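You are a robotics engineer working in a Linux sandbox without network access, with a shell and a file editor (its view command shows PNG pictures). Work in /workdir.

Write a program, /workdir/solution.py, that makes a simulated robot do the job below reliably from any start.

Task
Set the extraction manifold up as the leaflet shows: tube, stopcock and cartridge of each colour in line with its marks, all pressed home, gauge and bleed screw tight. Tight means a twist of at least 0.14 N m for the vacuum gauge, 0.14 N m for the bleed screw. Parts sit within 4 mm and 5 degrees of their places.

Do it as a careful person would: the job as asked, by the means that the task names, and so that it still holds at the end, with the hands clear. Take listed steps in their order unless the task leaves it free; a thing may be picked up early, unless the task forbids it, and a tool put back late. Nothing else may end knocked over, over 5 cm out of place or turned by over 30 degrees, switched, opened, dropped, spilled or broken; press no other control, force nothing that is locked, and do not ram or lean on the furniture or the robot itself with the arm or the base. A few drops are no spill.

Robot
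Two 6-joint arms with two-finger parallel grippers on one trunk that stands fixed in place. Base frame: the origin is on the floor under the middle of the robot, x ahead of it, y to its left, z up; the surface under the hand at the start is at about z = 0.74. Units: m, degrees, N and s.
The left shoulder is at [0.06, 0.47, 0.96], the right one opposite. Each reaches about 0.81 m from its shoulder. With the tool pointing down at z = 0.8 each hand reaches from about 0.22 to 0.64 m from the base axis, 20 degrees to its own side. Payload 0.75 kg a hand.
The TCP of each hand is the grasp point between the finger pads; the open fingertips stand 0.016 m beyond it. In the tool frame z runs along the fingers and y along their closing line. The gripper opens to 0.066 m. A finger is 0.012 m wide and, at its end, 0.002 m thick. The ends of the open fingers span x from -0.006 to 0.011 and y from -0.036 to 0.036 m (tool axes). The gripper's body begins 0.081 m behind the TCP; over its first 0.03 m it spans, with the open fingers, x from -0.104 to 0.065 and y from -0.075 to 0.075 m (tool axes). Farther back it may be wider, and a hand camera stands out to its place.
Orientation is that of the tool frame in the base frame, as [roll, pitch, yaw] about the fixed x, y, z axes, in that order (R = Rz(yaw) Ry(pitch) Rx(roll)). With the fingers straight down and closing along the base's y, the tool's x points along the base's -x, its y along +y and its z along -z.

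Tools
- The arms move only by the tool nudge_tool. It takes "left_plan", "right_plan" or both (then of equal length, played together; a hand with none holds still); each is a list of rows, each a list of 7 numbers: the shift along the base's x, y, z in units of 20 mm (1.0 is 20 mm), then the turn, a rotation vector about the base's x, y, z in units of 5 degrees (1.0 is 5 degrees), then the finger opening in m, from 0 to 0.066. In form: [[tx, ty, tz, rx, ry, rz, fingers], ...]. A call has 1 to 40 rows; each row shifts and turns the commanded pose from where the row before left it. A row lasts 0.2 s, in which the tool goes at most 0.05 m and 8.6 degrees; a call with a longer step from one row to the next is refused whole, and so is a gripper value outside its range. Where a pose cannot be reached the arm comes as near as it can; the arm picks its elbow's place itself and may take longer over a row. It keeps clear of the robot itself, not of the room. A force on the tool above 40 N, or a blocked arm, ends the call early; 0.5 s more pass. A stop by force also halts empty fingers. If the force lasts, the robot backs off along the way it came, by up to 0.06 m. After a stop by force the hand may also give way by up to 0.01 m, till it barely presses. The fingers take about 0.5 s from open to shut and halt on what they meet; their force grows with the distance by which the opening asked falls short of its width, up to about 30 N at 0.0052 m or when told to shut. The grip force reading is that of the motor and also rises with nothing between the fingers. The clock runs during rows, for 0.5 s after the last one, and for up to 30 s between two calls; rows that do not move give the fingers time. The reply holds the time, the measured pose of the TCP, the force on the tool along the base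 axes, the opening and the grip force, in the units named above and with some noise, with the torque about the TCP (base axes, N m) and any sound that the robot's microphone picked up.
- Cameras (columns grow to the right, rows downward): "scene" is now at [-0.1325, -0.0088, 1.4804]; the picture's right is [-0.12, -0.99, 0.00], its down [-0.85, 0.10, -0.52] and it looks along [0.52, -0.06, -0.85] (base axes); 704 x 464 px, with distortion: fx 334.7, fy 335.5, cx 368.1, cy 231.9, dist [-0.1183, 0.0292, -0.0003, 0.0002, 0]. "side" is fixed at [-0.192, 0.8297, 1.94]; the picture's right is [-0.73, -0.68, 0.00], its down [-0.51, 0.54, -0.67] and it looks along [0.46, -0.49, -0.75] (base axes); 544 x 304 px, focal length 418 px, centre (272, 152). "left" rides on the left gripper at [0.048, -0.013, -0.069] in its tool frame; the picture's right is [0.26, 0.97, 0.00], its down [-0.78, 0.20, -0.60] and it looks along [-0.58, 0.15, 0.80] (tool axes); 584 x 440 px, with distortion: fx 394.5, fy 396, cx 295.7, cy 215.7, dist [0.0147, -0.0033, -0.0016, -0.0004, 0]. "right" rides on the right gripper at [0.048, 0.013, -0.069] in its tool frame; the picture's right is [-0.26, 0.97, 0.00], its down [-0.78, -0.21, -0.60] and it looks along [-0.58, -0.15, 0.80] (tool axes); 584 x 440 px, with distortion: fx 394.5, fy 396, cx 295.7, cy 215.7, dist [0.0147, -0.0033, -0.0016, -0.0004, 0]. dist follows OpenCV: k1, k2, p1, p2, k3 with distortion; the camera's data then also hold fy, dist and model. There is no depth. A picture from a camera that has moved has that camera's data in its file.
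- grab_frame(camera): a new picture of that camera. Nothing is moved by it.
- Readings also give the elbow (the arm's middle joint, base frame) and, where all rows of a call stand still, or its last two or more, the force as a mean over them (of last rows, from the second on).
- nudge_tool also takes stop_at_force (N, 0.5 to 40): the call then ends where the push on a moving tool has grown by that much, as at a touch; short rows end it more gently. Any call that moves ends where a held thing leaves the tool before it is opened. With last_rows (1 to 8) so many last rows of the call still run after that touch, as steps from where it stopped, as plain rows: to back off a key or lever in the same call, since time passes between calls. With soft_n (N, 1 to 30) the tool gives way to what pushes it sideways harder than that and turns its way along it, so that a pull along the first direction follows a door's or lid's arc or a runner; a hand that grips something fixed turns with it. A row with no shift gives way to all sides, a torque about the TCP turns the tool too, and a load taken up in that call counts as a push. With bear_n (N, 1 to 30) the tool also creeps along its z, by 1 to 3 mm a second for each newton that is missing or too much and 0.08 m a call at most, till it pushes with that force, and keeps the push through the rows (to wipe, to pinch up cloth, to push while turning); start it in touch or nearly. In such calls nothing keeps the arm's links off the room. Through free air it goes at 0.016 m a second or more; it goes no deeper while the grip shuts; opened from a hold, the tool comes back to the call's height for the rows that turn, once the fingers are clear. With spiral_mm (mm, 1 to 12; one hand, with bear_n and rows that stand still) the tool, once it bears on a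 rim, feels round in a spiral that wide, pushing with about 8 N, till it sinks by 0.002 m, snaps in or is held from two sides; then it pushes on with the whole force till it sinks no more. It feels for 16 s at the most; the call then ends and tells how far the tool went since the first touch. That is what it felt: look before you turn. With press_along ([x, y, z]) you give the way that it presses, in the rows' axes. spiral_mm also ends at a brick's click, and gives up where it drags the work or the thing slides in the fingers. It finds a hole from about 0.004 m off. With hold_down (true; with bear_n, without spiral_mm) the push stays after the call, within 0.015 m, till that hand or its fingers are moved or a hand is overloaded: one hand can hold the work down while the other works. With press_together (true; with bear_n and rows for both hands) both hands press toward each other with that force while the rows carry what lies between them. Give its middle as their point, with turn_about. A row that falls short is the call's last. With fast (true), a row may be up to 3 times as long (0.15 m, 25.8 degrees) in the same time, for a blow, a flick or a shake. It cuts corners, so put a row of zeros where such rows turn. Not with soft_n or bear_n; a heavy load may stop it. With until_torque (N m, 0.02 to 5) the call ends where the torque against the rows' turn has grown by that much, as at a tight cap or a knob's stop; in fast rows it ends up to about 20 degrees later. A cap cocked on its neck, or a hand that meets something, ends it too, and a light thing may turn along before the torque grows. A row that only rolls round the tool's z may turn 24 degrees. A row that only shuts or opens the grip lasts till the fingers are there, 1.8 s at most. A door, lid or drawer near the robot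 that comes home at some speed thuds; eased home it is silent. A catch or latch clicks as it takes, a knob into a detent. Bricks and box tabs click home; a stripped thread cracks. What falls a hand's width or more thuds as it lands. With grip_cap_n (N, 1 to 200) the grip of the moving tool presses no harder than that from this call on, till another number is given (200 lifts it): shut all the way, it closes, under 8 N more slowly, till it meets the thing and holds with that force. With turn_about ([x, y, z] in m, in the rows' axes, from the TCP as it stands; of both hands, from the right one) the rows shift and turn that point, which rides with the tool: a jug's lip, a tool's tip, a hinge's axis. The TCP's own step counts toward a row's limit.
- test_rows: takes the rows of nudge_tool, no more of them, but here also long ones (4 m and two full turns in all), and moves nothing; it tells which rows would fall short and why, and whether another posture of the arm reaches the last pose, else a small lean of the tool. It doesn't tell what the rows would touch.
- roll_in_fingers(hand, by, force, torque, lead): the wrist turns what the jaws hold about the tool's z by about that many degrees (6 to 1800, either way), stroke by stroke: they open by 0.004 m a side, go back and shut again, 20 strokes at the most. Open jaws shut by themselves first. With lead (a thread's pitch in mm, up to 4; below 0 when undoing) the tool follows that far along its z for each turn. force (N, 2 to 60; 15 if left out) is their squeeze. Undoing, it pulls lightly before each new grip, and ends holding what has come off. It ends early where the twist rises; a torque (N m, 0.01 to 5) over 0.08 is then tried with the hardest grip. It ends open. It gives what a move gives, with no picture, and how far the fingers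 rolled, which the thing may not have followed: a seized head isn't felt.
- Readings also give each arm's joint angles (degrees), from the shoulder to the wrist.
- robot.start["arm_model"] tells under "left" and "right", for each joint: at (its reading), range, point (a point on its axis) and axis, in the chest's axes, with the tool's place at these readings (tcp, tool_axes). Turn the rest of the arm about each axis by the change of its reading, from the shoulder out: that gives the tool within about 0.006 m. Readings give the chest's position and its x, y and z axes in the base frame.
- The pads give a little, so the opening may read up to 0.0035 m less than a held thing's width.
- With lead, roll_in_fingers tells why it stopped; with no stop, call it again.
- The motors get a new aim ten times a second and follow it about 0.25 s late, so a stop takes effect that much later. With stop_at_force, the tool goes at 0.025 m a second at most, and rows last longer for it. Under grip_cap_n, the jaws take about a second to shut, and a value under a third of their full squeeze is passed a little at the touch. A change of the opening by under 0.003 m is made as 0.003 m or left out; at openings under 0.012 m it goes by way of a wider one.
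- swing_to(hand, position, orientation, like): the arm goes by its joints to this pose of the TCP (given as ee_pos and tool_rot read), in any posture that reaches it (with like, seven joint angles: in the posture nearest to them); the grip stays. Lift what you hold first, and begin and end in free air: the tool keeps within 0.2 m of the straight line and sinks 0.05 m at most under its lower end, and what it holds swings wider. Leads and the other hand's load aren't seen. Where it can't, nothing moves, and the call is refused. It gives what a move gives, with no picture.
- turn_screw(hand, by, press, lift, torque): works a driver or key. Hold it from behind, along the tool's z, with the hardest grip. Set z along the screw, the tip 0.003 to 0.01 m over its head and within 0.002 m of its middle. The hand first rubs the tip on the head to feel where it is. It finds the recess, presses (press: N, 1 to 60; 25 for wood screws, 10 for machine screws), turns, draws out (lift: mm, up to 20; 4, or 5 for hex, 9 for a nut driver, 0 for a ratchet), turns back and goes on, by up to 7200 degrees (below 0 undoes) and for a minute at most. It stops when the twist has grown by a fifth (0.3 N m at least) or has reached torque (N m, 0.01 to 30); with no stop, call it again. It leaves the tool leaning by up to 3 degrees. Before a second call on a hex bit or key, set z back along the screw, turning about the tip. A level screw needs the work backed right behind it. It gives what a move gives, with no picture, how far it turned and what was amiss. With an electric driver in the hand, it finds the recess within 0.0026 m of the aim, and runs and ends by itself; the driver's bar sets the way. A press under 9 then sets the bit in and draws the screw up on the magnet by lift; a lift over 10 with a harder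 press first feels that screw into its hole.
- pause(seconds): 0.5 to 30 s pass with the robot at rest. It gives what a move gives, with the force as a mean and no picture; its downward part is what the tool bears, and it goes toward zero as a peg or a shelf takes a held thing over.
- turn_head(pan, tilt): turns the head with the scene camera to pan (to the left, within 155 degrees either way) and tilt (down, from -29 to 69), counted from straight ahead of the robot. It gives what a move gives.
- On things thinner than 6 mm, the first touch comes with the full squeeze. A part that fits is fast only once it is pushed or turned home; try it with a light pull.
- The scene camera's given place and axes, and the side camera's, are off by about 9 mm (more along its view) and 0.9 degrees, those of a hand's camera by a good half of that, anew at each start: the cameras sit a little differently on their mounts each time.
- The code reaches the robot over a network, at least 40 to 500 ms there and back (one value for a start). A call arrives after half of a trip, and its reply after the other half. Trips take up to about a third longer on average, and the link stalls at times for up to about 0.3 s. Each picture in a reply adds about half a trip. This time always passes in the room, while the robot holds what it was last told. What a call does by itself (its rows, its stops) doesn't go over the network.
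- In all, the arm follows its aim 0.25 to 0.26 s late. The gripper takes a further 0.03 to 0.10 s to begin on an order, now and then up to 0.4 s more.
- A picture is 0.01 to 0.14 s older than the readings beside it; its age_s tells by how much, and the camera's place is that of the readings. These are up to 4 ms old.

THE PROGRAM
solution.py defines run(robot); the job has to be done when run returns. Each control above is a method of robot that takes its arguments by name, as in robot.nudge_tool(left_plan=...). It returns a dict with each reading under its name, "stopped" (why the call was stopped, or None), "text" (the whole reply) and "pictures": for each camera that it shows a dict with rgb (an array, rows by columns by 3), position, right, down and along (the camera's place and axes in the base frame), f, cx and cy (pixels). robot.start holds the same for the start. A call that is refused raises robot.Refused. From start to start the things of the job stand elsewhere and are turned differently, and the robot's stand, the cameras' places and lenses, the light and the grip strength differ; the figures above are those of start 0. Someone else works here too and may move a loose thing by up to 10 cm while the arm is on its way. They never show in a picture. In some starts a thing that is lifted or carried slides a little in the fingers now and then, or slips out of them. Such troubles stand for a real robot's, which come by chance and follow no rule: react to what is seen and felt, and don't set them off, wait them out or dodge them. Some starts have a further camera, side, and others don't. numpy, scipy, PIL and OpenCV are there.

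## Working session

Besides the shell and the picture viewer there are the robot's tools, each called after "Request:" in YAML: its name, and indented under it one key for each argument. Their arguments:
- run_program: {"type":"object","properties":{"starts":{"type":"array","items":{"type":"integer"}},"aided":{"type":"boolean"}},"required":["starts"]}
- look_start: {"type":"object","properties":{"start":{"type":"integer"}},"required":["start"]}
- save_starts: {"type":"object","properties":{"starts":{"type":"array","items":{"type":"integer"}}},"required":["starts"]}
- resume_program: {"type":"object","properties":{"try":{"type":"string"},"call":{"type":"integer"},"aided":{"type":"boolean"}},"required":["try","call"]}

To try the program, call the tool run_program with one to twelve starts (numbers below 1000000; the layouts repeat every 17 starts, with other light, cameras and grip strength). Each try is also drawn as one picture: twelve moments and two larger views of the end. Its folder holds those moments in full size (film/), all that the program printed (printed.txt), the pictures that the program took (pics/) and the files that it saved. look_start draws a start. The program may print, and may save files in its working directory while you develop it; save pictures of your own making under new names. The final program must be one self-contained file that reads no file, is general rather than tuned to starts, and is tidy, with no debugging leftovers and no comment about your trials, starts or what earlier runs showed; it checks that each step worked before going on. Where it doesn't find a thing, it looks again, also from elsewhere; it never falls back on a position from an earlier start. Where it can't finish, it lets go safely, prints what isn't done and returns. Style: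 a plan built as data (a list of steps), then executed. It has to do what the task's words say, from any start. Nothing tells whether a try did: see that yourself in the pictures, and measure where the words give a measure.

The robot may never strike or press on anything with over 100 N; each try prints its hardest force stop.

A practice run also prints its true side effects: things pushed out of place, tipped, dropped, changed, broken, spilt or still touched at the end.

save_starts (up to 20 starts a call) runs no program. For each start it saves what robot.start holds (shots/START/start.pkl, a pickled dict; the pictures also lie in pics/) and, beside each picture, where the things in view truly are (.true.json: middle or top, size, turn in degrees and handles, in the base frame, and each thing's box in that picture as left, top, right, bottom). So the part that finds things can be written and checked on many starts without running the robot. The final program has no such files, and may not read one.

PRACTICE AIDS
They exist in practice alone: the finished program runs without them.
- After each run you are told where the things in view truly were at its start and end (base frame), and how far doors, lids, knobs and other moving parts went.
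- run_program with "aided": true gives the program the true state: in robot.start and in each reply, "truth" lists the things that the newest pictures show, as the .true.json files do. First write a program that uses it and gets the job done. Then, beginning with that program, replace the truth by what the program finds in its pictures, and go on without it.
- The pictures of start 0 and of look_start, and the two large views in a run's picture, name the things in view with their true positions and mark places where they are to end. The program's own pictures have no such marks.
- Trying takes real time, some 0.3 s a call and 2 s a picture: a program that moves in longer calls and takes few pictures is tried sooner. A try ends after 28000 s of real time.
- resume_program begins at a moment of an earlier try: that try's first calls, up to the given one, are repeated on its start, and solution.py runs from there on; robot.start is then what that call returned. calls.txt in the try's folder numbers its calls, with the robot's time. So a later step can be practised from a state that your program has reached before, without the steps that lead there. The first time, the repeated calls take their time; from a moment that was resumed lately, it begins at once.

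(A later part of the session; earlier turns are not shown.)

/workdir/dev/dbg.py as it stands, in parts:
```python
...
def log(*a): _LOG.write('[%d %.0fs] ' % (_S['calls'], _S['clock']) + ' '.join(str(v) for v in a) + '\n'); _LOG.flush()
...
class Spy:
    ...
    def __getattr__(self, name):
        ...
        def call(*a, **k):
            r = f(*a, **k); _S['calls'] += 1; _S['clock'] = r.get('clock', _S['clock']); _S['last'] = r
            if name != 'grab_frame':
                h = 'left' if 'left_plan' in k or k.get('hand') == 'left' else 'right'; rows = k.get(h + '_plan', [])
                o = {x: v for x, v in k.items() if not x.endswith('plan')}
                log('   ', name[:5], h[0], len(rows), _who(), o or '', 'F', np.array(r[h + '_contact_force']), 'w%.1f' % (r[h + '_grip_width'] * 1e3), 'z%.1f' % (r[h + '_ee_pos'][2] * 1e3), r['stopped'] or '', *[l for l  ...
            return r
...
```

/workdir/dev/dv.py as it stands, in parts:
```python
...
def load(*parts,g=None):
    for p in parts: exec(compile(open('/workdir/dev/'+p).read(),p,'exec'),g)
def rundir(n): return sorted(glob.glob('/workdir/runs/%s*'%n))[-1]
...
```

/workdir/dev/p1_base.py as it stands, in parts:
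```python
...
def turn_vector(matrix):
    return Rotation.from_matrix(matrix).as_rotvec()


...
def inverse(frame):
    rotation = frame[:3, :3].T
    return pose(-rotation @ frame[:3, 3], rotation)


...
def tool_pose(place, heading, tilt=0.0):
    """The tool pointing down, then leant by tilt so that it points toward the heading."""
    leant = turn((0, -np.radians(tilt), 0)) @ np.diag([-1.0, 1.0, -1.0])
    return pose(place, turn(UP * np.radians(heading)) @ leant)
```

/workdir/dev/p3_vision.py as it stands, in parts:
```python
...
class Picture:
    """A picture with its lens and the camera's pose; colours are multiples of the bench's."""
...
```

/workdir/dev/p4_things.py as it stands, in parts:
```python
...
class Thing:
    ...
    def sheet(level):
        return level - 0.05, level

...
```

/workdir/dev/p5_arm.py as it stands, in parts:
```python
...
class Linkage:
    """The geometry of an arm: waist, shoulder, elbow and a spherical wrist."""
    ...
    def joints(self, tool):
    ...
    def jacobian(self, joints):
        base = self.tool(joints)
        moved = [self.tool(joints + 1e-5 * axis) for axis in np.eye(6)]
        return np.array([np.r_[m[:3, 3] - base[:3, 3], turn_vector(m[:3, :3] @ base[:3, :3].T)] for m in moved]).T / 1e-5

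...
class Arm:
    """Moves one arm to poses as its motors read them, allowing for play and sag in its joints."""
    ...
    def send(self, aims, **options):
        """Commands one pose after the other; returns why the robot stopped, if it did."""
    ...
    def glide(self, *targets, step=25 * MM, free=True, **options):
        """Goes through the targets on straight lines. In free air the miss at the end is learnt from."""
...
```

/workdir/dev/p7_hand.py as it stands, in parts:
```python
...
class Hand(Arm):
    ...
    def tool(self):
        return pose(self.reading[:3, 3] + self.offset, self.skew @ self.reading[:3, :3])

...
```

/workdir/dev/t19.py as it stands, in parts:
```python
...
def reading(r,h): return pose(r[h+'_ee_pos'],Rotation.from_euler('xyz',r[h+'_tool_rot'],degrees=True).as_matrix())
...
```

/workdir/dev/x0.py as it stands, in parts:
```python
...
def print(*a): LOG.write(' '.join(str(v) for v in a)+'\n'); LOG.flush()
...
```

```bash
cd /workdir/runs/011_start13; grep -v "read_rack" log.txt | cut -c1-170 | sed -n '1,400p' | awk 'NR>22' | head -150
```

```text
[22 41s]    fit p8 find<look<take<run s0.96 w0.95 d0.21 n373 ch [ 0.1 -0.1  0.1] [ 0.2 -0.  -0.1]
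[22 41s] err (-0.6 0.3 0.3|-0.2 -0.0 -0.0)
[23 43s]     nudge r 6 send<glide<reach<go  F [2.9 0.7 3. ] w23.9 z783.2  right joints allow a turn about the tool's z of: [150.0, -200.0]
[24 43s]    fit p9 find<look<take<run s0.90 w0.49 d0.37 n313 ch [ 0.1  0.5 -0.6] [-0.2 -0.1 -0.1]
[24 43s] err (0.3 -0.0 -1.3|-0.2 -0.4 -0.1)
[25 45s]     nudge r 3 send<glide<reach<go  F [-9.7 -2.8  1.3] w23.9 z781.1  right joints allow a turn about the tool's z of: [150.0, -200.0]
[26 46s]     nudge r 3 send<glide<reach<go  F [-3.1 -1.4 -5.5] w23.9 z782.4  right joints allow a turn about the tool's z of: [150.0, -200.0]
[27 48s]     nudge r 3 send<glide<reach<go  F [ 7.7  2.3 -3.3] w23.9 z782.6  right joints allow a turn about the tool's z of: [150.0, -200.0]
[28 49s]     nudge r 3 send<glide<reach<go  F [ 9.5  5.  -4.6] w23.9 z780.6  right joints allow a turn about the tool's z of: [150.0, -190.0]
[29 50s]     nudge r 3 send<glide<reach<go  F [-3.7 -1.1 -5.8] w23.9 z783.4  right joints allow a turn about the tool's z of: [150.0, -190.0]
[30 51s]     nudge r 3 send<glide<reach<go  F [3.  0.4 3.9] w23.9 z781.2  right joints allow a turn about the tool's z of: [150.0, -190.0]
[31 51s]    fit p10 find<look<take<run s0.88 w0.45 d0.37 n311 ch [-0.1  0.1  0.1] [-0.  -0.2 -0. ]
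[31 51s] err (2.0 0.4 0.7|-0.2 0.4 -0.0)
[32 53s]     nudge r 1 send<grip<take<run  F [ 2.  -0.2  3. ] w10.6 z780.9  right joints allow a turn about the tool's z of: [150.0, -190.0]
[32 53s] grip (-0.9 -0.6 33.0|-124.9 129.1 -0.5)
[33 53s]    fit p11 regard_load<look<take<run s0.63 w0.57 d1.77 n48 ch [-0.4 -0.3 -0.2] [ 0.  -0.1  0.2]
[33 53s]    fit p11 find<look<take<run s0.92 w0.61 d0.66 n218 ch [-0.3 -0.1  0.8] [-0.1  0.1  0. ]
[33 53s] grip (-0.6 -0.3 33.2|-124.6 129.2 -0.4)
[34 56s]     nudge r 8 send<glide<reach<go  F [-1.7 -0.9 -6.7] w10.6 z830.5  right joints allow a turn about the tool's z of: [150.0, -190.0]
[35 56s]    fit p12 regard_load<look<run s0.62 w0.48 d1.76 n49 ch [-0.   0.   0.1] [ 0.3 -0.  -0. ]
[35 56s]    fit p12 find<look<run s0.96 w0.96 d0.25 n281 ch [ 0.  -0.2 -0.7] [0.2 0.2 0.1]
[35 56s] grip (-0.8 -0.3 33.1|-124.5 129.0 -0.7)
[36 61s]     nudge r 22 send<glide<reach<go  F [ -9.3 -13.7  -6.2] w10.6 z998.7  right joints allow a turn about the tool's z of: [120.0, -230.0]
[37 67s]     nudge l 24 send<glide<reach<go  F [1.6 0.7 2.1] w66.1 z1023.7  left joints allow a turn about the tool's z of: [110.0, -250.0]
[38 68s]     nudge l 3 send<glide<reach<go  F [ 5.7 -8.6 -2.3] w66.1 z1024.0  left joints allow a turn about the tool's z of: [110.0, -260.0]
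[41 71s]     nudge l 7 send<glide<reach<go  F [ 4.5 -8.3  1.3] w66.1 z1082.5  left joints allow a turn about the tool's z of: [130.0, -220.0]
[42 77s]     nudge l 27 send<glide<reach<go  F [-1.  -1.5  4.9] w66.1 z1028.9  left joints allow a turn about the tool's z of: [180.0, -170.0]
[43 82s]     nudge r 22 send<glide<reach<go  F [2.3 1.3 3.7] w10.6 z843.6  right joints allow a turn about the tool's z of: [150.0, -190.0]
[44 82s]    fit p13 regard_load<look<run s0.55 w0.49 d1.76 n48 ch [-0.  -0.   0.1] [-0.  -0.1  0.1]
[44 82s]    fit p13 find<look<run s0.97 w0.96 d0.28 n298 ch [-0.4  0.1  0.5] [-0.1  0.1  0.1]
[45 85s]     nudge r 8 send<glide<reach<go  F [-5.9 -2.3  3.4] w10.6 z793.0  right joints allow a turn about the tool's z of: [150.0, -190.0]
[46 86s]     nudge r 3 send<glide<reach<go  F [-8.4 -2.7  2.4] w10.6 z792.6  right joints allow a turn about the tool's z of: [150.0, -190.0]
[47 88s]     nudge r 3 send<glide<reach<go  F [-9.6 -3.4  1.2] w10.6 z793.2  right joints allow a turn about the tool's z of: [150.0, -190.0]
[48 89s]     nudge r 3 send<glide<reach<go  F [-8.5 -3.2  2. ] w10.6 z793.6  right joints allow a turn about the tool's z of: [150.0, -190.0]
[49 90s]     nudge r 3 send<glide<reach<go  F [ 9.7  5.  -4.4] w10.6 z793.9  right joints allow a turn about the tool's z of: [150.0, -190.0]
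[50 92s]     nudge r 3 send<glide<reach<go  F [-5.7 -3.1  2. ] w10.6 z794.0  right joints allow a turn about the tool's z of: [150.0, -190.0]
[51 92s]    fit p14 regard_load<look<run s0.58 w0.53 d1.75 n49 ch [-0.  -0.1  0.1] [-0.1  0.   0.2]
[51 92s]    fit p14 find<look<run s0.94 w0.85 d0.34 n261 ch [ 0.4 -0.4  0. ] [-0.1 -0.1 -0.2]
[51 92s] err (-0.4 1.1 0.6|0.3 0.1 0.2)
[52 93s]     nudge r 3 send<glide<reach<go  F [-4.9 -2.5  1.5] w10.6 z793.8  right joints allow a turn about the tool's z of: [150.0, -190.0]
[53 95s]     nudge r 3 send<glide<reach<go  F [3.4 0.3 1.6] w10.6 z791.8  right joints allow a turn about the tool's z of: [150.0, -190.0]
[54 96s]     nudge r 3 send<glide<reach<go  F [-5.7 -2.2  0.3] w10.6 z791.4  right joints allow a turn about the tool's z of: [150.0, -190.0]
[55 97s]     nudge r 3 send<glide<reach<go  F [-2.2  0.7 -5. ] w10.6 z794.6  right joints allow a turn about the tool's z of: [150.0, -190.0]
[56 99s]     nudge r 3 send<glide<reach<go  F [4.9 1.5 1.7] w10.6 z793.1  right joints allow a turn about the tool's z of: [150.0, -190.0]
[57 100s]     nudge r 3 send<glide<reach<go  F [-8.5 -4.4  1.7] w10.6 z793.0  right joints allow a turn about the tool's z of: [150.0, -190.0]
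[58 100s]    fit p15 regard_load<look<run s0.65 w0.54 d1.74 n50 ch [-0.  -0.1  0.1] [-0.1  0.1  0.2]
[58 100s]    fit p15 find<look<run s0.93 w0.77 d0.44 n250 ch [-0.1  0.4 -0.2] [-0.   0.1  0. ]
[58 100s] err (-0.3 -1.5 -0.0|-0.2 0.0 0.3)
[59 102s]     nudge r 3 send<glide<reach<go  F [-5.9 -1.1  2.2] w10.6 z794.0  right joints allow a turn about the tool's z of: [150.0, -200.0]
[60 103s]     nudge r 3 send<glide<reach<go  F [10.2  4.2 -5.3] w10.6 z792.2  right joints allow a turn about the tool's z of: [150.0, -190.0]
[61 104s]     nudge r 3 send<glide<reach<go  F [ 5.6  1.1 -4.8] w10.6 z795.1  right joints allow a turn about the tool's z of: [150.0, -200.0]
[62 106s]     nudge r 3 send<glide<reach<go  F [-9.4 -3.8  1.5] w10.6 z791.9  right joints allow a turn about the tool's z of: [150.0, -190.0]
[63 107s]     nudge r 3 send<glide<reach<go  F [-0.6  0.2 -4.5] w10.6 z793.4  right joints allow a turn about the tool's z of: [150.0, -190.0]
[64 107s]    fit p16 regard_load<look<run s0.60 w0.51 d1.74 n49 ch [-0. -0.  0.] [ 0.1 -0.   0.1]
[64 107s]    fit p16 find<look<run s0.91 w0.76 d0.41 n254 ch [-0.   0.1  0.1] [ 0. -0.  0.]
[64 107s] err (-0.1 -0.1 0.4|-0.1 0.1 0.3)
[65 109s]     nudge r 5 send<glide<run  F [3.4 0.9 4.3] w10.6 z781.6  right joints allow a turn about the tool's z of: [150.0, -200.0]
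[66 109s]    fit p17 regard_load<look<run s0.62 w0.55 d1.74 n47 ch [-0.  -0.1  0. ] [-0.  0. -0.]
[66 109s]    fit p17 find<look<run s0.92 w0.64 d0.66 n216 ch [-0.1 -0.1  0.4] [-0.1  0.  -0.1]
[66 109s] err (0.1 -0.5 0.2|0.1 0.0 0.0)
[67 111s]     nudge r 1 send<grip<run  F [-3.  -0.5  0.9] w24.3 z781.5  right joints allow a turn about the tool's z of: [150.0, -200.0]
[68 113s]     nudge r 8 send<glide<reach<go  F [-2.3 -1.1 -6.2] w24.3 z830.2  right joints allow a turn about the tool's z of: [150.0, -200.0]
[69 115s]     nudge r 3 send<glide<reach<go  F [ 7.8  3.6 -4.5] w24.3 z832.8  right joints allow a turn about the tool's z of: [150.0, -200.0]
[70 116s]     nudge r 3 send<glide<reach<go  F [0.7 0.2 3.7] w24.3 z831.5  right joints allow a turn about the tool's z of: [150.0, -190.0]
[71 119s]     nudge r 13 send<glide<reach<go  F [-11.3  -8.3   1.5] w40.7 z839.7  right joints allow a turn about the tool's z of: [150.0, -200.0]
[72 120s]     nudge r 3 send<glide<reach<go  F [-4.  -1.9 -5.3] w40.7 z846.7  right joints allow a turn about the tool's z of: [150.0, -200.0]
[73 120s]    fit p18 find<look<take<run s0.85 w0.69 d0.68 n112 ch [ 1.3  0.9 -0.6] [-0.1  0.   0.5]
[74 123s]     nudge r 5 send<glide<reach<go  F [3.  3.  3.5] w40.7 z816.2  right joints allow a turn about the tool's z of: [150.0, -200.0]
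[75 124s]     nudge r 3 send<glide<reach<go  F [-2.9 -2.6 -5.3] w40.7 z815.8  right joints allow a turn about the tool's z of: [150.0, -200.0]
[76 125s]     nudge r 3 send<glide<reach<go  F [-1.9 -1.  -3.8] w40.7 z819.1  right joints allow a turn about the tool's z of: [150.0, -200.0]
[77 125s]    fit p19 find<look<take<run s0.75 w0.59 d0.49 n142 ch [ 0.1 -0.   0.2] [-0.   0.  -0.1]
[77 125s] err (-0.1 0.3 -0.3|0.4 -0.1 -0.3)
[78 128s]     nudge r 6 send<glide<reach<go  F [2.7 2.2 3.4] w40.7 z783.4  right joints allow a turn about the tool's z of: [150.0, -200.0]
[79 129s]     nudge r 3 send<glide<reach<go  F [-9.7 -7.   2.4] w40.7 z782.4  right joints allow a turn about the tool's z of: [150.0, -200.0]
[80 130s]     nudge r 3 send<glide<reach<go  F [-4.4 -2.3  1.9] w40.7 z783.5  right joints allow a turn about the tool's z of: [150.0, -200.0]
[81 132s]     nudge r 3 send<glide<reach<go  F [11.5  8.7 -4.9] w40.7 z783.5  right joints allow a turn about the tool's z of: [150.0, -200.0]
[82 133s]     nudge r 3 send<glide<reach<go  F [ 0.8  0.2 -3.6] w40.7 z784.0  right joints allow a turn about the tool's z of: [150.0, -200.0]
[83 134s]     nudge r 3 send<glide<reach<go  F [-6.5 -4.6  2.4] w40.7 z784.2  right joints allow a turn about the tool's z of: [150.0, -200.0]
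[84 134s]    fit p20 find<look<take<run s0.82 w0.51 d0.41 n164 ch [-0.3  0.3 -0.7] [ 0.4 -0.  -0.1]
[84 134s] err (0.2 0.2 -1.1|-0.4 0.4 0.1)
[85 136s]     nudge r 3 send<glide<reach<go  F [4.2 2.9 3. ] w40.7 z779.1  right joints allow a turn about the tool's z of: [150.0, -200.0]
[86 137s]     nudge r 3 send<glide<reach<go  F [-2.2 -0.9 -5.5] w40.7 z785.8  right joints allow a turn about the tool's z of: [150.0, -200.0]
[87 139s]     nudge r 3 send<glide<reach<go  F [12.3  8.6 -4.7] w40.7 z788.0  right joints allow a turn about the tool's z of: [150.0, -200.0]
[88 140s]     nudge r 3 send<glide<reach<go  F [0.8 1.  2.6] w40.7 z779.3  right joints allow a turn about the tool's z of: [150.0, -200.0]
[89 141s]     nudge r 3 send<glide<reach<go  F [ 3.8  2.5 -5. ] w40.7 z782.7  right joints allow a turn about the tool's z of: [150.0, -200.0]
[90 142s]     nudge r 3 send<glide<reach<go  F [11.5  8.4 -4.4] w40.7 z784.6  right joints allow a turn about the tool's z of: [150.0, -200.0]
[91 142s]    fit p21 find<look<take<run s0.85 w0.46 d0.41 n163 ch [ 0.   0.2 -0.1] [ 0.1 -0.2 -0.1]
[91 142s] err (0.0 0.8 -1.6|-0.1 -0.0 0.3)
[92 144s]     nudge r 1 send<grip<take<run  F [10.1  7.7 -0.1] w24.7 z784.8  right joints allow a turn about the tool's z of: [150.0, -200.0]
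[92 144s] grip (10.8 -1.3 33.6|118.8 -119.7 -16.3)
[93 144s]    fit p22 regard_load<look<take<run s0.56 w0.40 d1.34 n38 ch [-0.5  0.1 -0.2] [ 0.3  0.2 -0. ]
[93 144s]    fit p22 find<look<take<run s0.90 w0.29 d0.80 n108 ch [-0.7 -0.   0.2] [-0.  0.  0.]
[93 144s] grip (10.6 -0.6 33.9|118.9 -119.7 -15.8)
[94 147s]     nudge r 8 send<glide<reach<go  F [-1.  -2.1 -6.5] w24.7 z830.8  right joints allow a turn about the tool's z of: [150.0, -200.0]
[95 148s]     nudge r 3 send<glide<reach<go  F [ 5.4  4.1 -3.9] w24.7 z835.5  right joints allow a turn about the tool's z of: [150.0, -200.0]
[96 148s]    fit p23 regard_load<look<run s0.68 w0.60 d1.12 n36 ch [-0.2 -0.3  0. ] [ 0.2 -0.2 -0. ]
[96 148s]    fit p23 find<look<run s0.79 w0.61 d0.69 n90 ch [ 0.2 -2.2  0.3] [-0.1 -0.1  0.7]
[96 148s] grip (10.7 -0.5 33.8|119.1 -119.9 -15.7)
[97 153s]     nudge r 18 send<glide<reach<go  F [-6.2 -9.1 -3. ] w24.7 z1005.4  right joints allow a turn about the tool's z of: [120.0, -230.0]
[98 154s]     nudge r 3 send<glide<reach<go  F [10.9 15.3  4.5] w24.7 z1001.5  right joints allow a turn about the tool's z of: [120.0, -230.0]
[99 160s]     nudge l 27 send<glide<reach<go  F [2.  0.6 2.1] w66.1 z1018.3  left joints allow a turn about the tool's z of: [130.0, -250.0]
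[100 162s]     nudge l 3 send<glide<reach<go  F [-4.7  6.8  1.4] w66.1 z1022.0  left joints allow a turn about the tool's z of: [130.0, -270.0]
[103 164s]     nudge l 6 send<glide<reach<go  F [ 4.3 -8.9 -0.6] w66.1 z1079.8  left joints allow a turn about the tool's z of: [140.0, -210.0]
[104 170s]     nudge l 27 send<glide<reach<go  F [0.2 0.2 5.5] w66.1 z1030.9  left joints allow a turn about the tool's z of: [170.0, -170.0]
[105 175s]     nudge r 18 send<glide<reach<go  F [3.2 1.7 3.1] w24.7 z844.2  right joints allow a turn about the tool's z of: [150.0, -200.0]
[106 176s]     nudge r 3 send<glide<reach<go  F [-11.6  -9.2   0.1] w24.7 z842.9  right joints allow a turn about the tool's z of: [150.0, -200.0]
[107 176s]    fit p24 regard_load<look<run s0.70 w0.63 d1.07 n35 ch [-0.1 -0.1  0. ] [ 0.1 -0.1 -0. ]
[107 176s]    fit p24 find<look<run s0.86 w0.64 d0.69 n96 ch [ 0.3 -0.9  1. ] [-0.3  0.8  0.3]
[108 178s]     nudge r 7 send<glide<reach<go  F [2.4 2.  2.5] w24.7 z797.6  right joints allow a turn about the tool's z of: [150.0, -190.0]
[109 180s]     nudge r 3 send<glide<reach<go  F [-12.3  -7.2   0. ] w24.7 z795.9  right joints allow a turn about the tool's z of: [150.0, -190.0]
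[110 181s]     nudge r 3 send<glide<reach<go  F [-1.8 -0.8 -5.1] w24.7 z798.9  right joints allow a turn about the tool's z of: [150.0, -200.0]
[111 182s]     nudge r 3 send<glide<reach<go  F [ 9.7  6.4 -3.9] w24.7 z800.1  right joints allow a turn about the tool's z of: [150.0, -200.0]
[112 184s]     nudge r 3 send<glide<reach<go  F [ 7.9  5.9 -4. ] w24.7 z799.6  right joints allow a turn about the tool's z of: [150.0, -190.0]
[113 185s]     nudge r 3 send<glide<reach<go  F [-1.5 -0.7  1.4] w24.7 z795.3  right joints allow a turn about the tool's z of: [150.0, -190.0]
[114 185s]    fit p25 regard_load<look<run s0.56 w0.47 d1.16 n38 ch [ 0.1  0.2 -0.1] [0.1 0.2 0. ]
[114 185s]    fit p25 find<look<run s0.90 w0.48 d0.77 n115 ch [-0.7  0.7  0.3] [ 0.3 -0.1  0. ]
[114 185s] err (2.0 -2.6 -3.6|-0.8 -0.1 0.1)
[115 187s]     nudge r 3 send<glide<reach<go  F [-0.9 -1.6 -4. ] w24.7 z799.6  right joints allow a turn about the tool's z of: [150.0, -200.0]
[116 188s]     nudge r 3 send<glide<reach<go  F [13.3  9.6 -4. ] w24.7 z800.3  right joints allow a turn about the tool's z of: [150.0, -200.0]
[117 189s]     nudge r 3 send<glide<reach<go  F [3.1 1.5 2.1] w24.7 z799.2  right joints allow a turn about the tool's z of: [150.0, -200.0]
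[118 191s]     nudge r 3 send<glide<reach<go  F [-11.7  -7.7   0.1] w24.7 z795.9  right joints allow a turn about the tool's z of: [150.0, -200.0]
[119 192s]     nudge r 3 send<glide<reach<go  F [ 1.5 -0.2 -5.4] w24.7 z800.3  right joints allow a turn about the tool's z of: [150.0, -200.0]
[120 193s]     nudge r 3 send<glide<reach<go  F [13.4 10.2 -5. ] w24.7 z800.8  right joints allow a turn about the tool's z of: [150.0, -200.0]
[121 193s]    fit p26 regard_load<look<run s0.61 w0.46 d1.09 n36 ch [ 0. -0. -0.] [ 0.1 -0.1  0. ]
[121 193s]    fit p26 find<look<run s0.85 w0.56 d0.59 n88 ch [ 0.4  0.  -0.3] [-0.1  0.  -0.1]
[121 193s] err (-0.6 1.1 2.1|0.5 0.1 -0.1)
[122 195s]     nudge r 3 send<glide<reach<go  F [-6.9 -5.3  2.1] w24.7 z796.3  right joints allow a turn about the tool's z of: [150.0, -200.0]
[123 196s]     nudge r 3 send<glide<reach<go  F [ 6.4  5.  -4.3] w24.7 z797.4  right joints allow a turn about the tool's z of: [150.0, -200.0]
[124 198s]     nudge r 3 send<glide<reach<go  F [ 4.1  3.5 -4.7] w24.7 z800.5  right joints allow a turn about the tool's z of: [150.0, -200.0]
[125 199s]     nudge r 3 send<glide<reach<go  F [-12.1  -8.8   0.1] w24.7 z796.7  right joints allow a turn about the tool's z of: [150.0, -200.0]
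[126 200s]     nudge r 3 send<glide<reach<go  F [ 6.8  4.6 -4.8] w24.7 z797.2  right joints allow a turn about the tool's z of: [150.0, -200.0]
[127 202s]     nudge r 3 send<glide<reach<go  F [10.7  8.5 -5. ] w24.7 z802.0  right joints allow a turn about the tool's z of: [150.0, -200.0]
[128 202s]    fit p27 regard_load<look<run s0.56 w0.43 d1.14 n38 ch [-0. -0. -0.] [ 0.1 -0.  -0. ]
[128 202s]    fit p27 find<look<run s0.81 w0.53 d0.63 n72 ch [ 0.1  0.2 -0.3] [-0.2  0.1 -0. ]
[128 202s] err (-1.1 2.1 3.5|0.7 0.0 0.0)
[129 204s]     nudge r 5 send<glide<run  F [-2.5 -1.7  1.5] w24.7 z785.3  right joints allow a turn about the tool's z of: [150.0, -200.0]
[130 204s]    fit p28 regard_load<look<run s0.42 w0.37 d1.91 n21 ch [0.2 0.1 0.2] [0. 0. 0.]
[130 204s]    fit p28 find<look<run s0.14 w0.14 d5.36 n2 ch [-0.5 -0.7 -0.6] [ 0.   0.  -0.1]
[130 204s]    fit p28 find<look<run s0.00 w0.00 d13.64 n7 ch [ 1.3 -1.2  0. ] [-0. -0.  0.]
[130 204s]    fit p28 find<look<run s0.06 w0.01 d8.85 n11 ch [2.2 1.5 0. ] [ 0. -0.  0.]
[130 204s]    fit p28 find<look<run s0.17 w0.17 d13.49 n1 ch [ 5.8 -3.7  0. ] [-0.  -0.1 -0.1]
```

```bash
cd /workdir/dev; sed -i "s/if not l.startswith(('left_', 'right_', 'clock', 'chest', 'head'))/if not l.startswith(('left_', 'right_', 'clock', 'chest', 'head', 'left joints', 'right joints'))/" dbg.py
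cat > e9.py <<'P'
def run(robot):
    a=Arm(robot,'right'); rng=np.random.default_rng(0); D=[]
    def cmd(qs,tag):
        a.send([a.linkage.tool(q) for q in qs]); r=a.reply
        D.append((tag,np.degrees(qs),np.degrees(a.joints),np.r_[r['right_contact_force'],r['right_torque']],a.linkage.jacobian(a.joints)))
    for P in(tool_pose((0.52,-0.2,0.92),20),):
        a.glide(P); q=a.linkage.joints(a.aim); st=np.radians([0.05,0.15,0.1,0.05,0.07,0.05])
        for s in [1]*22+[-1]*26+[1]*8:
            q=q+s*st; cmd([q,q],'stair')
        for k in range(70):
            d=rng.normal(size=6)*np.radians([0.6,2.0,1.2,0.6,0.8,0.6])*(0.5 if k%3==0 else 1); n=(1,3,6)[rng.integers(3)]
            d-=(q-a.linkage.joints(P))*0.3
            cmd([q+d*(i+1)/n for i in range(n)]+[q+d],'rand%d'%n); q=q+d
            if k%10==0: cmd([q]*3,'wait')
    _pk.dump(D,open('D.pkl','wb'))
P
LIB="p1_base.py p2_solids.py p3_vision.py p4_things.py p5_arm.py p6_bench.py p7_hand.py p8_racks.py"; ./mk.sh $LIB dbg.py e9.py
cat > t23.py <<'P'
from dv import *
S=pickle.load(open(rundir('011')+'/log.pkl','rb')); ims=[]
for t,r in S:
    for k in('own','other'):
        ims.append(np.ascontiguousarray(r[k]['rgb'][::-1,::-1]))
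sheet(ims,2)
P
python t23.py
```

```text
(no output)
```

Request:
run_program:
  starts: [13]
  aided: true

```text
start 13: the program ran to its end; ended at 188 s after 134 calls; force stops 0; side effects: none; picture: runs/012_start13/film.png
truly, at the start (base frame, m): manifold tank middle [0.481, 0.019, 0.787], turned -1.0 degrees; tube carrier middle [0.379, 0.368, 0.782], turned -100.0 degrees; manifold lid middle [0.353, -0.316, 0.765], turned -97.0 degrees; red collection tube middle [0.472, 0.263, 0.781], turned -91.0 degrees; yellow collection tube middle [0.473, 0.374, 0.781], turned -91.0 degrees; green collection tube middle [0.471, 0.226, 0.781], turned -91.0 degrees; blue collection tube middle [0.472, 0.337, 0.781], turned -91.0 degrees; purple collection tube middle [0.472, 0.3, 0.781], turned -91.0 degrees; red stopcock middle [0.445, -0.31, 0.766], turned -90.0 degrees; red cartridge middle [0.564, 0.322, 0.781], turned -89.0 degrees; yellow stopcock middle [0.445, -0.347, 0.766], turned -90.0 degrees; yellow cartridge middle [0.565, 0.211, 0.781], turned -89.0 degrees; green stopcock middle [0.445, -0.236, 0.766], turned -90.0 degrees; green cartridge middle [0.564, 0.285, 0.781], turned -89.0 degrees; blue stopcock middle [0.445, -0.384, 0.766], turned -90.0 degrees; blue cartridge middle [0.563, 0.359, 0.781], turned -89.0 degrees
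truly, at the end (base frame, m): manifold tank middle [0.481, 0.019, 0.787], turned -1.0 degrees; tube carrier middle [0.379, 0.368, 0.782], turned -100.0 degrees; manifold lid middle [0.353, -0.316, 0.765], turned -97.0 degrees; red collection tube middle [0.472, 0.263, 0.781], turned -91.0 degrees; yellow collection tube middle [0.473, 0.374, 0.781], turned -91.0 degrees; green collection tube middle [0.471, 0.226, 0.781], turned -91.0 degrees; blue collection tube middle [0.472, 0.337, 0.781], turned -91.0 degrees; purple collection tube middle [0.472, 0.3, 0.781], turned -91.0 degrees; red stopcock middle [0.445, -0.31, 0.766], turned -90.0 degrees; red cartridge middle [0.564, 0.322, 0.781], turned -89.0 degrees; yellow stopcock middle [0.445, -0.347, 0.766], turned -90.0 degrees; yellow cartridge middle [0.565, 0.211, 0.781], turned -89.0 degrees; green stopcock middle [0.445, -0.236, 0.766], turned -90.0 degrees; green cartridge middle [0.564, 0.285, 0.781], turned -89.0 degrees; blue stopcock middle [0.445, -0.384, 0.766], turned -90.0 degrees; blue cartridge middle [0.563, 0.359, 0.781], turned -89.0 degrees
```

View /tmp/a.png

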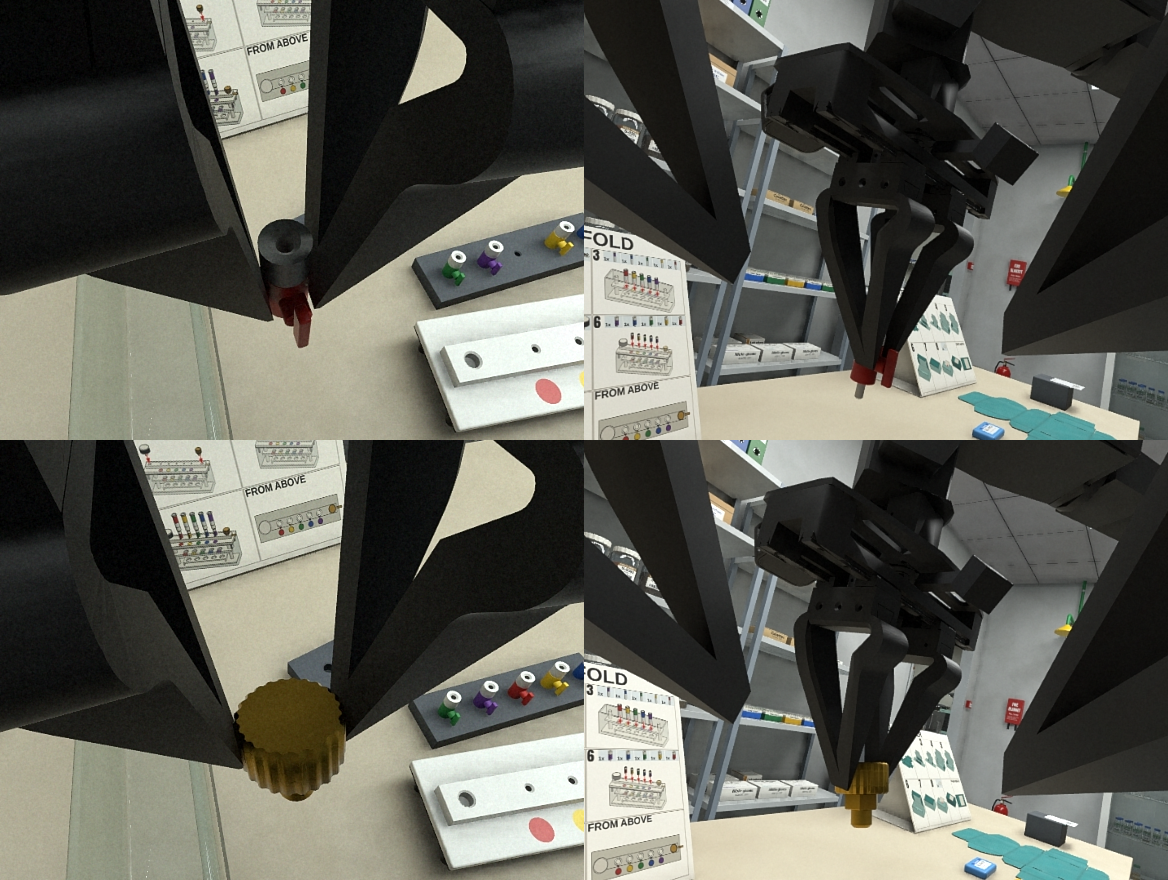

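```bash
cd /workdir/dev; cat > plot.py <<'P'
import numpy as np,cv2
def plot(series,w=520,h=300,title=''):
    im=np.full((h,w,3),255,'uint8'); X=np.concatenate([s[0] for s in series]); Y=np.concatenate([s[1] for s in series])
    x0,x1,y0,y1=X.min(),X.max()+1e-9,Y.min(),Y.max()+1e-9
    f=lambda x,y:(int(40+(x-x0)/(x1-x0)*(w-50)),int(h-20-(y-y0)/(y1-y0)*(h-40)))
    for t in np.linspace(0,1,5):
        y=y0+t*(y1-y0); cv2.line(im,f(x0,y),f(x1,y),(225,)*3); cv2.putText(im,'%.2f'%y,(0,f(x0,y)[1]+4),0,.35,(0,0,0)); x=x0+t*(x1-x0); cv2.putText(im,'%.2f'%x,(f(x,y0)[0]-18,h-5),0,.35,(0,0,0))
    for x,y,c,line in series:
        p=[f(a,b) for a,b in zip(x,y)]
        for i,q in enumerate(p):
            cv2.circle(im,q,2,c,-1)
            if line and i: cv2.line(im,p[i-1],q,c,1,cv2.LINE_AA)
    cv2.putText(im,title,(45,12),0,.45,(0,0,0)); return im
P
cat > t24.py <<'P'
from dv import *; from plot import plot
D=pickle.load(open(rundir('012')+'/D.pkl','rb')); tag=np.array([d[0] for d in D]); C=np.array([d[1][-1] for d in D]); Q=np.array([d[2] for d in D]); T=np.array([d[4].T@d[3] for d in D])
ims=[]
for j in (0,1,2,4):
    m=tag=='stair'; ims.append(plot([(C[m,j]-C[0,j],Q[m,j]-C[0,j],(200,0,0),1)],title='j%d q vs cmd'%j))
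    dq=np.r_[0,np.diff(Q[:,j])]; ims.append(plot([(dq[tag==t],(C-Q)[tag==t,j],c,0) for t,c in(('stair',(0,0,0)),('rand1',(255,0,0)),('rand3',(0,160,0)),('rand6',(0,0,255)),('wait',(255,0,255)))],title='cmd-q vs dq'))
    ims.append(plot([((C-Q)[:,j],T[:,j],(0,0,0),0)],title='tau vs cmd-q'))
for j in range(6): print(j,np.polyfit((C-Q)[:,j],T[:,j],1))
sheet(ims,3)
P
python t24.py
```

```text
0 [-0.788  0.051]
1 [-0.764 -0.01 ]
2 [-3.749 -3.605]
3 [-0.334 -0.088]
4 [-1.055  0.396]
5 [-0.002 -0.002]
```

View /tmp/a.png

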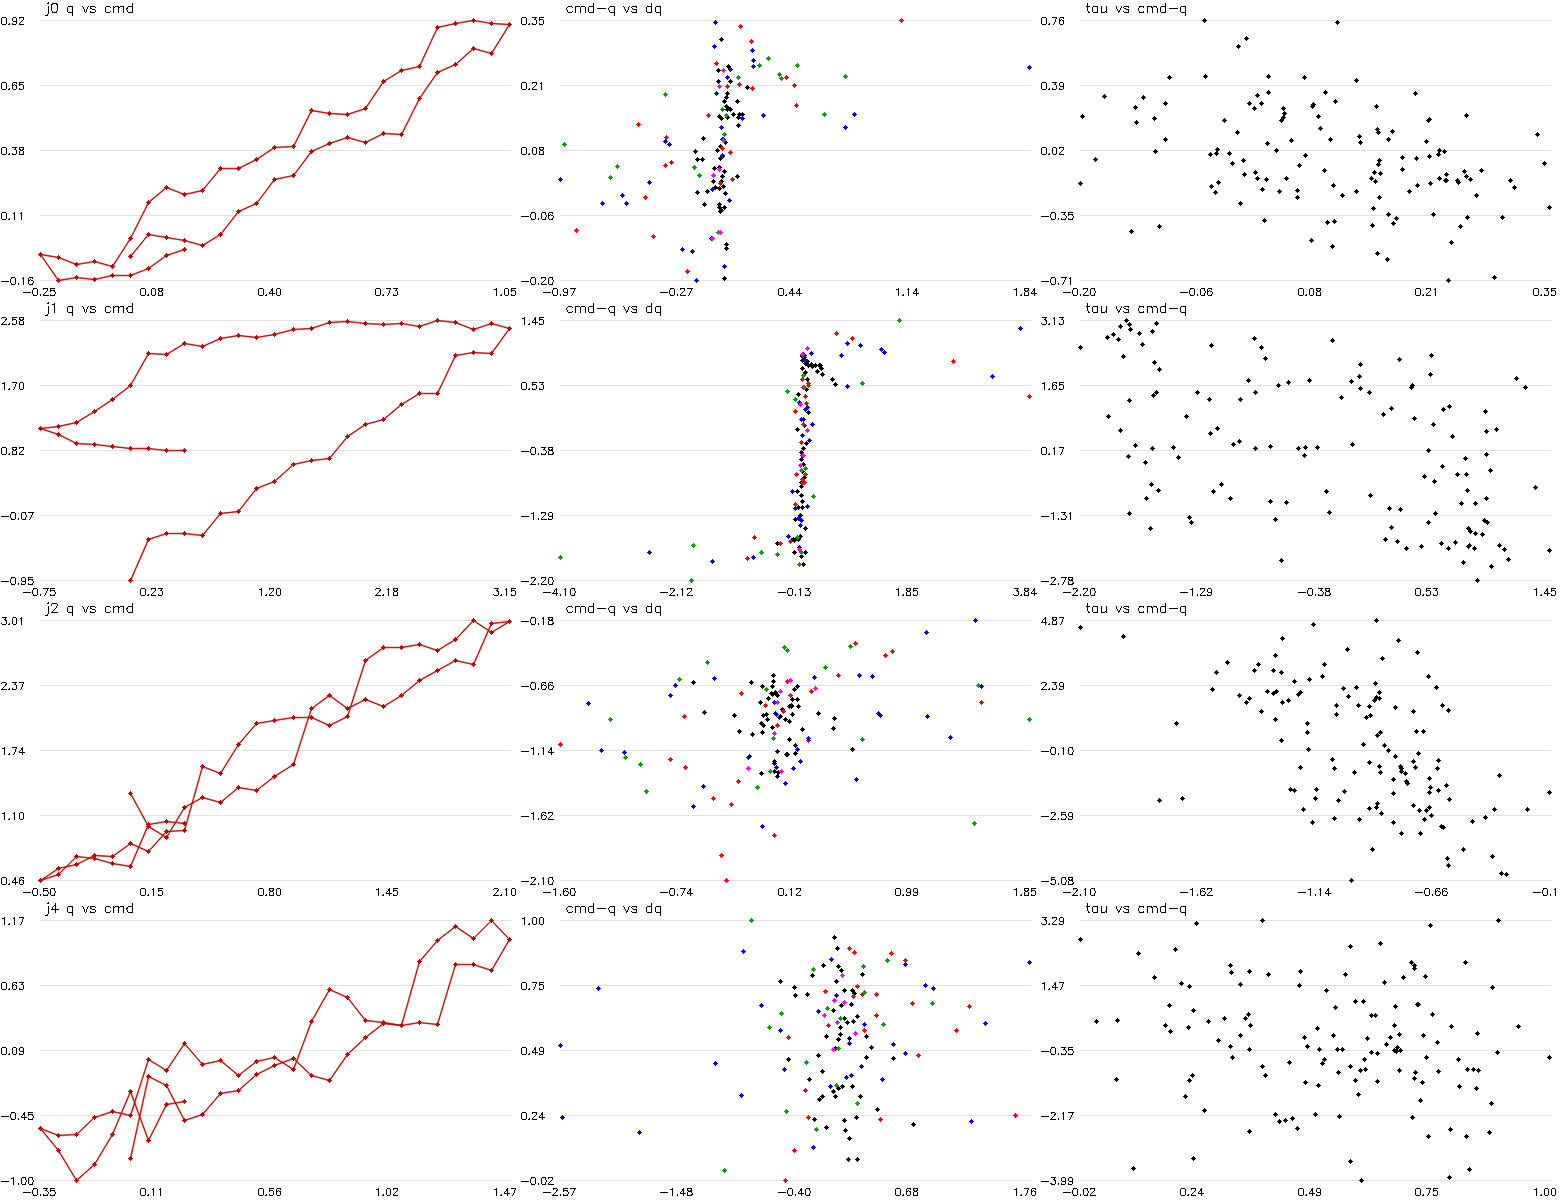

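```bash
cd /workdir/dev; cat > t25.py <<'P'
from t19 import *
st=pickle.load(open('/workdir/shots/13/start.pkl','rb'))
print({k:v for k,v in st['pictures']['right'].items() if k!='rgb'}); print({k:v for k,v in st.items() if k.startswith('right')}); print(st['arm_model']['right'])
for s in (9,13):
  st=pickle.load(open('/workdir/shots/%d/start.pkl'%s,'rb'))
  L=pickle.load(open(rundir('010_start%d'%s)+'/log.pkl','rb'))
  for tag,r in L[2:]:
    h,d=list(r['pictures'].items())[0]; tool=reading(r,h); lk=Linkage(st,h); g=inverse(tool)@Picture(d).frame
    q=np.delete(r[h+'_joint angles'],2)*(np.array([1,1,1,1,1,1]) if h=='right' else np.array([-1,1,1,-1,1,-1]))
    print(h[0],(g[:3,3]*1e3).round(2),np.degrees(turn_vector(g[:3,:3])).round(2),'IK-read',(np.degrees(lk.joints(tool))-q).round(2))
P
python t25.py; head -c 1500 ../runs/012_start13/calls.txt
```

```text
{'position': array([ 0.36 , -0.294,  1.101]), 'right': array([ 0.255,  0.967, -0.006]), 'down': array([ 0.781, -0.203,  0.59 ]), 'along': array([ 0.569, -0.155, -0.807]), 'f': 394.5, 'cx': 295.7, 'cy': 215.7, 'fy': 396.0, 'dist': array([ 0.015, -0.003, -0.002, -0.   ,  0.   ]), 'model': 'radial', 'age_s': 0.028}
{'right_ee_pos': [0.4061, -0.3069, 1.0306], 'right_tool_rot': [-179.8, -0.6, -179.9], 'right_contact_force': [0.7, 0.4, 0.5], 'right_torque': [-0.01, 0.06, 0.04], 'right_grip_width': 0.0661, 'right_finger_force': 0.0, 'right_joint angles': [25.2, 5.1, 0.0, 89.3, 0.1, 86.3, 25.1], 'right_elbow': [0.1378, -0.4331, 1.254]}
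{'at': [25.21, 5.09, 0.0, 89.32, 0.06, 86.29, 25.09], 'range': [[-175.0, 175.0], [-104.0, 70.0], [0.0, 0.0], [2.0, 178.0], [-175.0, 175.0], [-105.0, 126.0], [-175.0, 175.0]], 'point': [[0.06, -0.47, -0.048], [0.06, -0.47, 0.0], [0.06, -0.47, 0.0], [0.1377, -0.4334, 0.2935], [0.3181, -0.3485, 0.2782], [0.4084, -0.306, 0.2705], [0.4072, -0.3064, 0.1658]], 'axis': [[0.0, 0.0, 1.0], [-0.426, 0.9047, 0.0], [0.0, 0.0, 0.0], [-0.426, 0.9047, 0.0], [0.9021, 0.4247, -0.0768], [-0.4259, 0.9048, 0.0011], [-0.0114, -0.0042, -0.9999]], 'slides': [False, False, False, False, False, False, False], 'tcp': [0.4062, -0.3068, 0.0708], 'tool_axes': [[-0.9999, -0.0012, 0.0106], [-0.0013, 1.0, -0.0042], [-0.0106, -0.0042, -0.9999]]}
l [ 48.42 -12.97 -68.5 ] [-31.25 -23.74  72.53] IK-read [-0.04  0.08  0.03  0.05 -0.08 -0.05]
l [ 48.69 -13.16 -68.7 ] [-31.15 -23.86  72.52] IK-read [-0.06  0.01  0.02  0.14 -0.01 -0.21]
l [ 48.43 -12.83 -68.38] [-31.18 -23.85  72.53] IK-read [ 0.02  0.01  0.04  0.03 -0.11 -0.1 ]
l [ 47.87 -13.15 -68.27] [-31.08 -23.96  72.42] IK-read [ 0.03  0.08 -0.09 -0.03 -0.02  0.  ]
r [ 47.42  12.78 -69.28] [-25.71 -33.26 100.86] IK-read [-0.01  0.03  0.08  0.05 -0.19  0.05]
r [ 47.36  13.09 -69.31] [-25.73 -33.28 100.91] IK-read [-0.04  0.01 -0.01 -0.05  0.07 -0.  ]
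r [ 47.5   13.35 -69.67] [-25.66 -33.26 100.94] IK-read [-0.11  0.06  0.02 -0.03 -0.11 -0.07]
r [ 47.4   12.18 -69.64] [-25.81 -33.32 100.82] IK-read [-0.05 -0.02  0.02  0.05 -0.07  0.08]
l [ 48.5  -12.21 -68.4 ] [-31.32 -23.88  72.47] IK-read [-0.01  0.01  0.02 -0.02  0.05 -0.04]
l [ 48.94 -12.27 -68.73] [-31.19 -24.03  72.49] IK-read [-0.06 -0.02  0.02  0.15  0.06 -0.2 ]
l [ 48.65 -12.34 -68.29] [-31.21 -24.04  72.44] IK-read [-0.05 -0.05 -0.03  0.06  0.   -0.09]
l [ 48.16 -13.13 -68.45] [-31.15 -23.89  72.48] IK-read [ 0.05 -0.02 -0.03 -0.07  0.05 -0.07]
r [ 46.99  12.8  -69.15] [-25.75 -33.37 100.84] IK-read [-0.   -0.04  0.04 -0.11 -0.05  0.09]
r [ 47.36  12.52 -69.42] [-25.67 -33.42 100.87] IK-read [-0.02 -0.08  0.04 -0.05 -0.1   0.01]
r [ 47.03  13.13 -69.57] [-25.77 -33.35 100.83] IK-read [-0.07 -0.08 -0.01 -0.   -0.02  0.08]
r [ 47.73  12.22 -69.85] [-25.69 -33.52 100.78] IK-read [-0.03 -0.02 -0.04  0.06  0.04  0.02]
1 2.6 s nudge_tool
2 3.8 s nudge_tool
3 5.1 s nudge_tool
4 6.2 s nudge_tool
5 7.3 s nudge_tool
6 8.4 s nudge_tool
7 9.5 s nudge_tool
8 10.6 s nudge_tool
9 11.7 s nudge_tool
10 12.8 s nudge_tool
11 13.9 s nudge_tool
12 15.1 s nudge_tool
13 16.2 s nudge_tool
14 17.3 s nudge_tool
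15 18.4 s nudge_tool
16 19.5 s nudge_tool
17 20.6 s nudge_tool
18 21.7 s nudge_tool
19 22.8 s nudge_tool
20 23.9 s nudge_tool
21 25.1 s nudge_tool
22 26.2 s nudge_tool
23 27.3 s nudge_tool
24 28.4 s nudge_tool
25 29.5 s nudge_tool
26 30.6 s nudge_tool
27 31.7 s nudge_tool
28 32.8 s nudge_tool
29 33.9 s nudge_tool
30 35.0 s nudge_tool
31 36.1 s nudge_tool
32 37.2 s nudge_tool
33 38.3 s nudge_tool
34 39.5 s nudge_tool
35 40.6 s nudge_tool
36 41.7 s nudge_tool
37 42.8 s nudge_tool
38 43.9 s nudge_tool
39 45.0 s nudge_tool
40 46.1 s nudge_tool
41 47.2 s nudge_tool
42 48.3 s nudge_tool
43 49.5 s nudge_tool
44 50.6 s nudge_tool
45 51.7 s nudge_tool
46 52.8 s nudge_tool
47 53.9 s nudge_tool
48 55.0 s nudge_tool
49 56.1 s nudge_tool
50 57.2 s nudge_tool
51 58.3 s nudge_tool
52 59.4 s nudge_tool
53 60.5 s nudge_tool
54 61.8 s nudge_tool
55 62.9 s nudge_tool
56 64.2 s nudge_tool
57 65.3 s nudge_tool
58 66.8 s nudge_tool
59 68.1 s nudge_tool
60 69.6 s nudge_tool
61 71.1 s nudge_tool
62 72.6 s nudge_tool
63 74.7 s nudge_tool
64 75.8 s nudge_tool
65 76.9 s nudge_tool
66 79.0 s nudge_tool
67 81.2 s nudge_tool
68 82.3 s nudge_tool
69 84.4 s nudge_tool
70 85.7 s nudge_tool
71 87.8 s nudge_tool
72 89.9 s nudge_tool
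73 9
```

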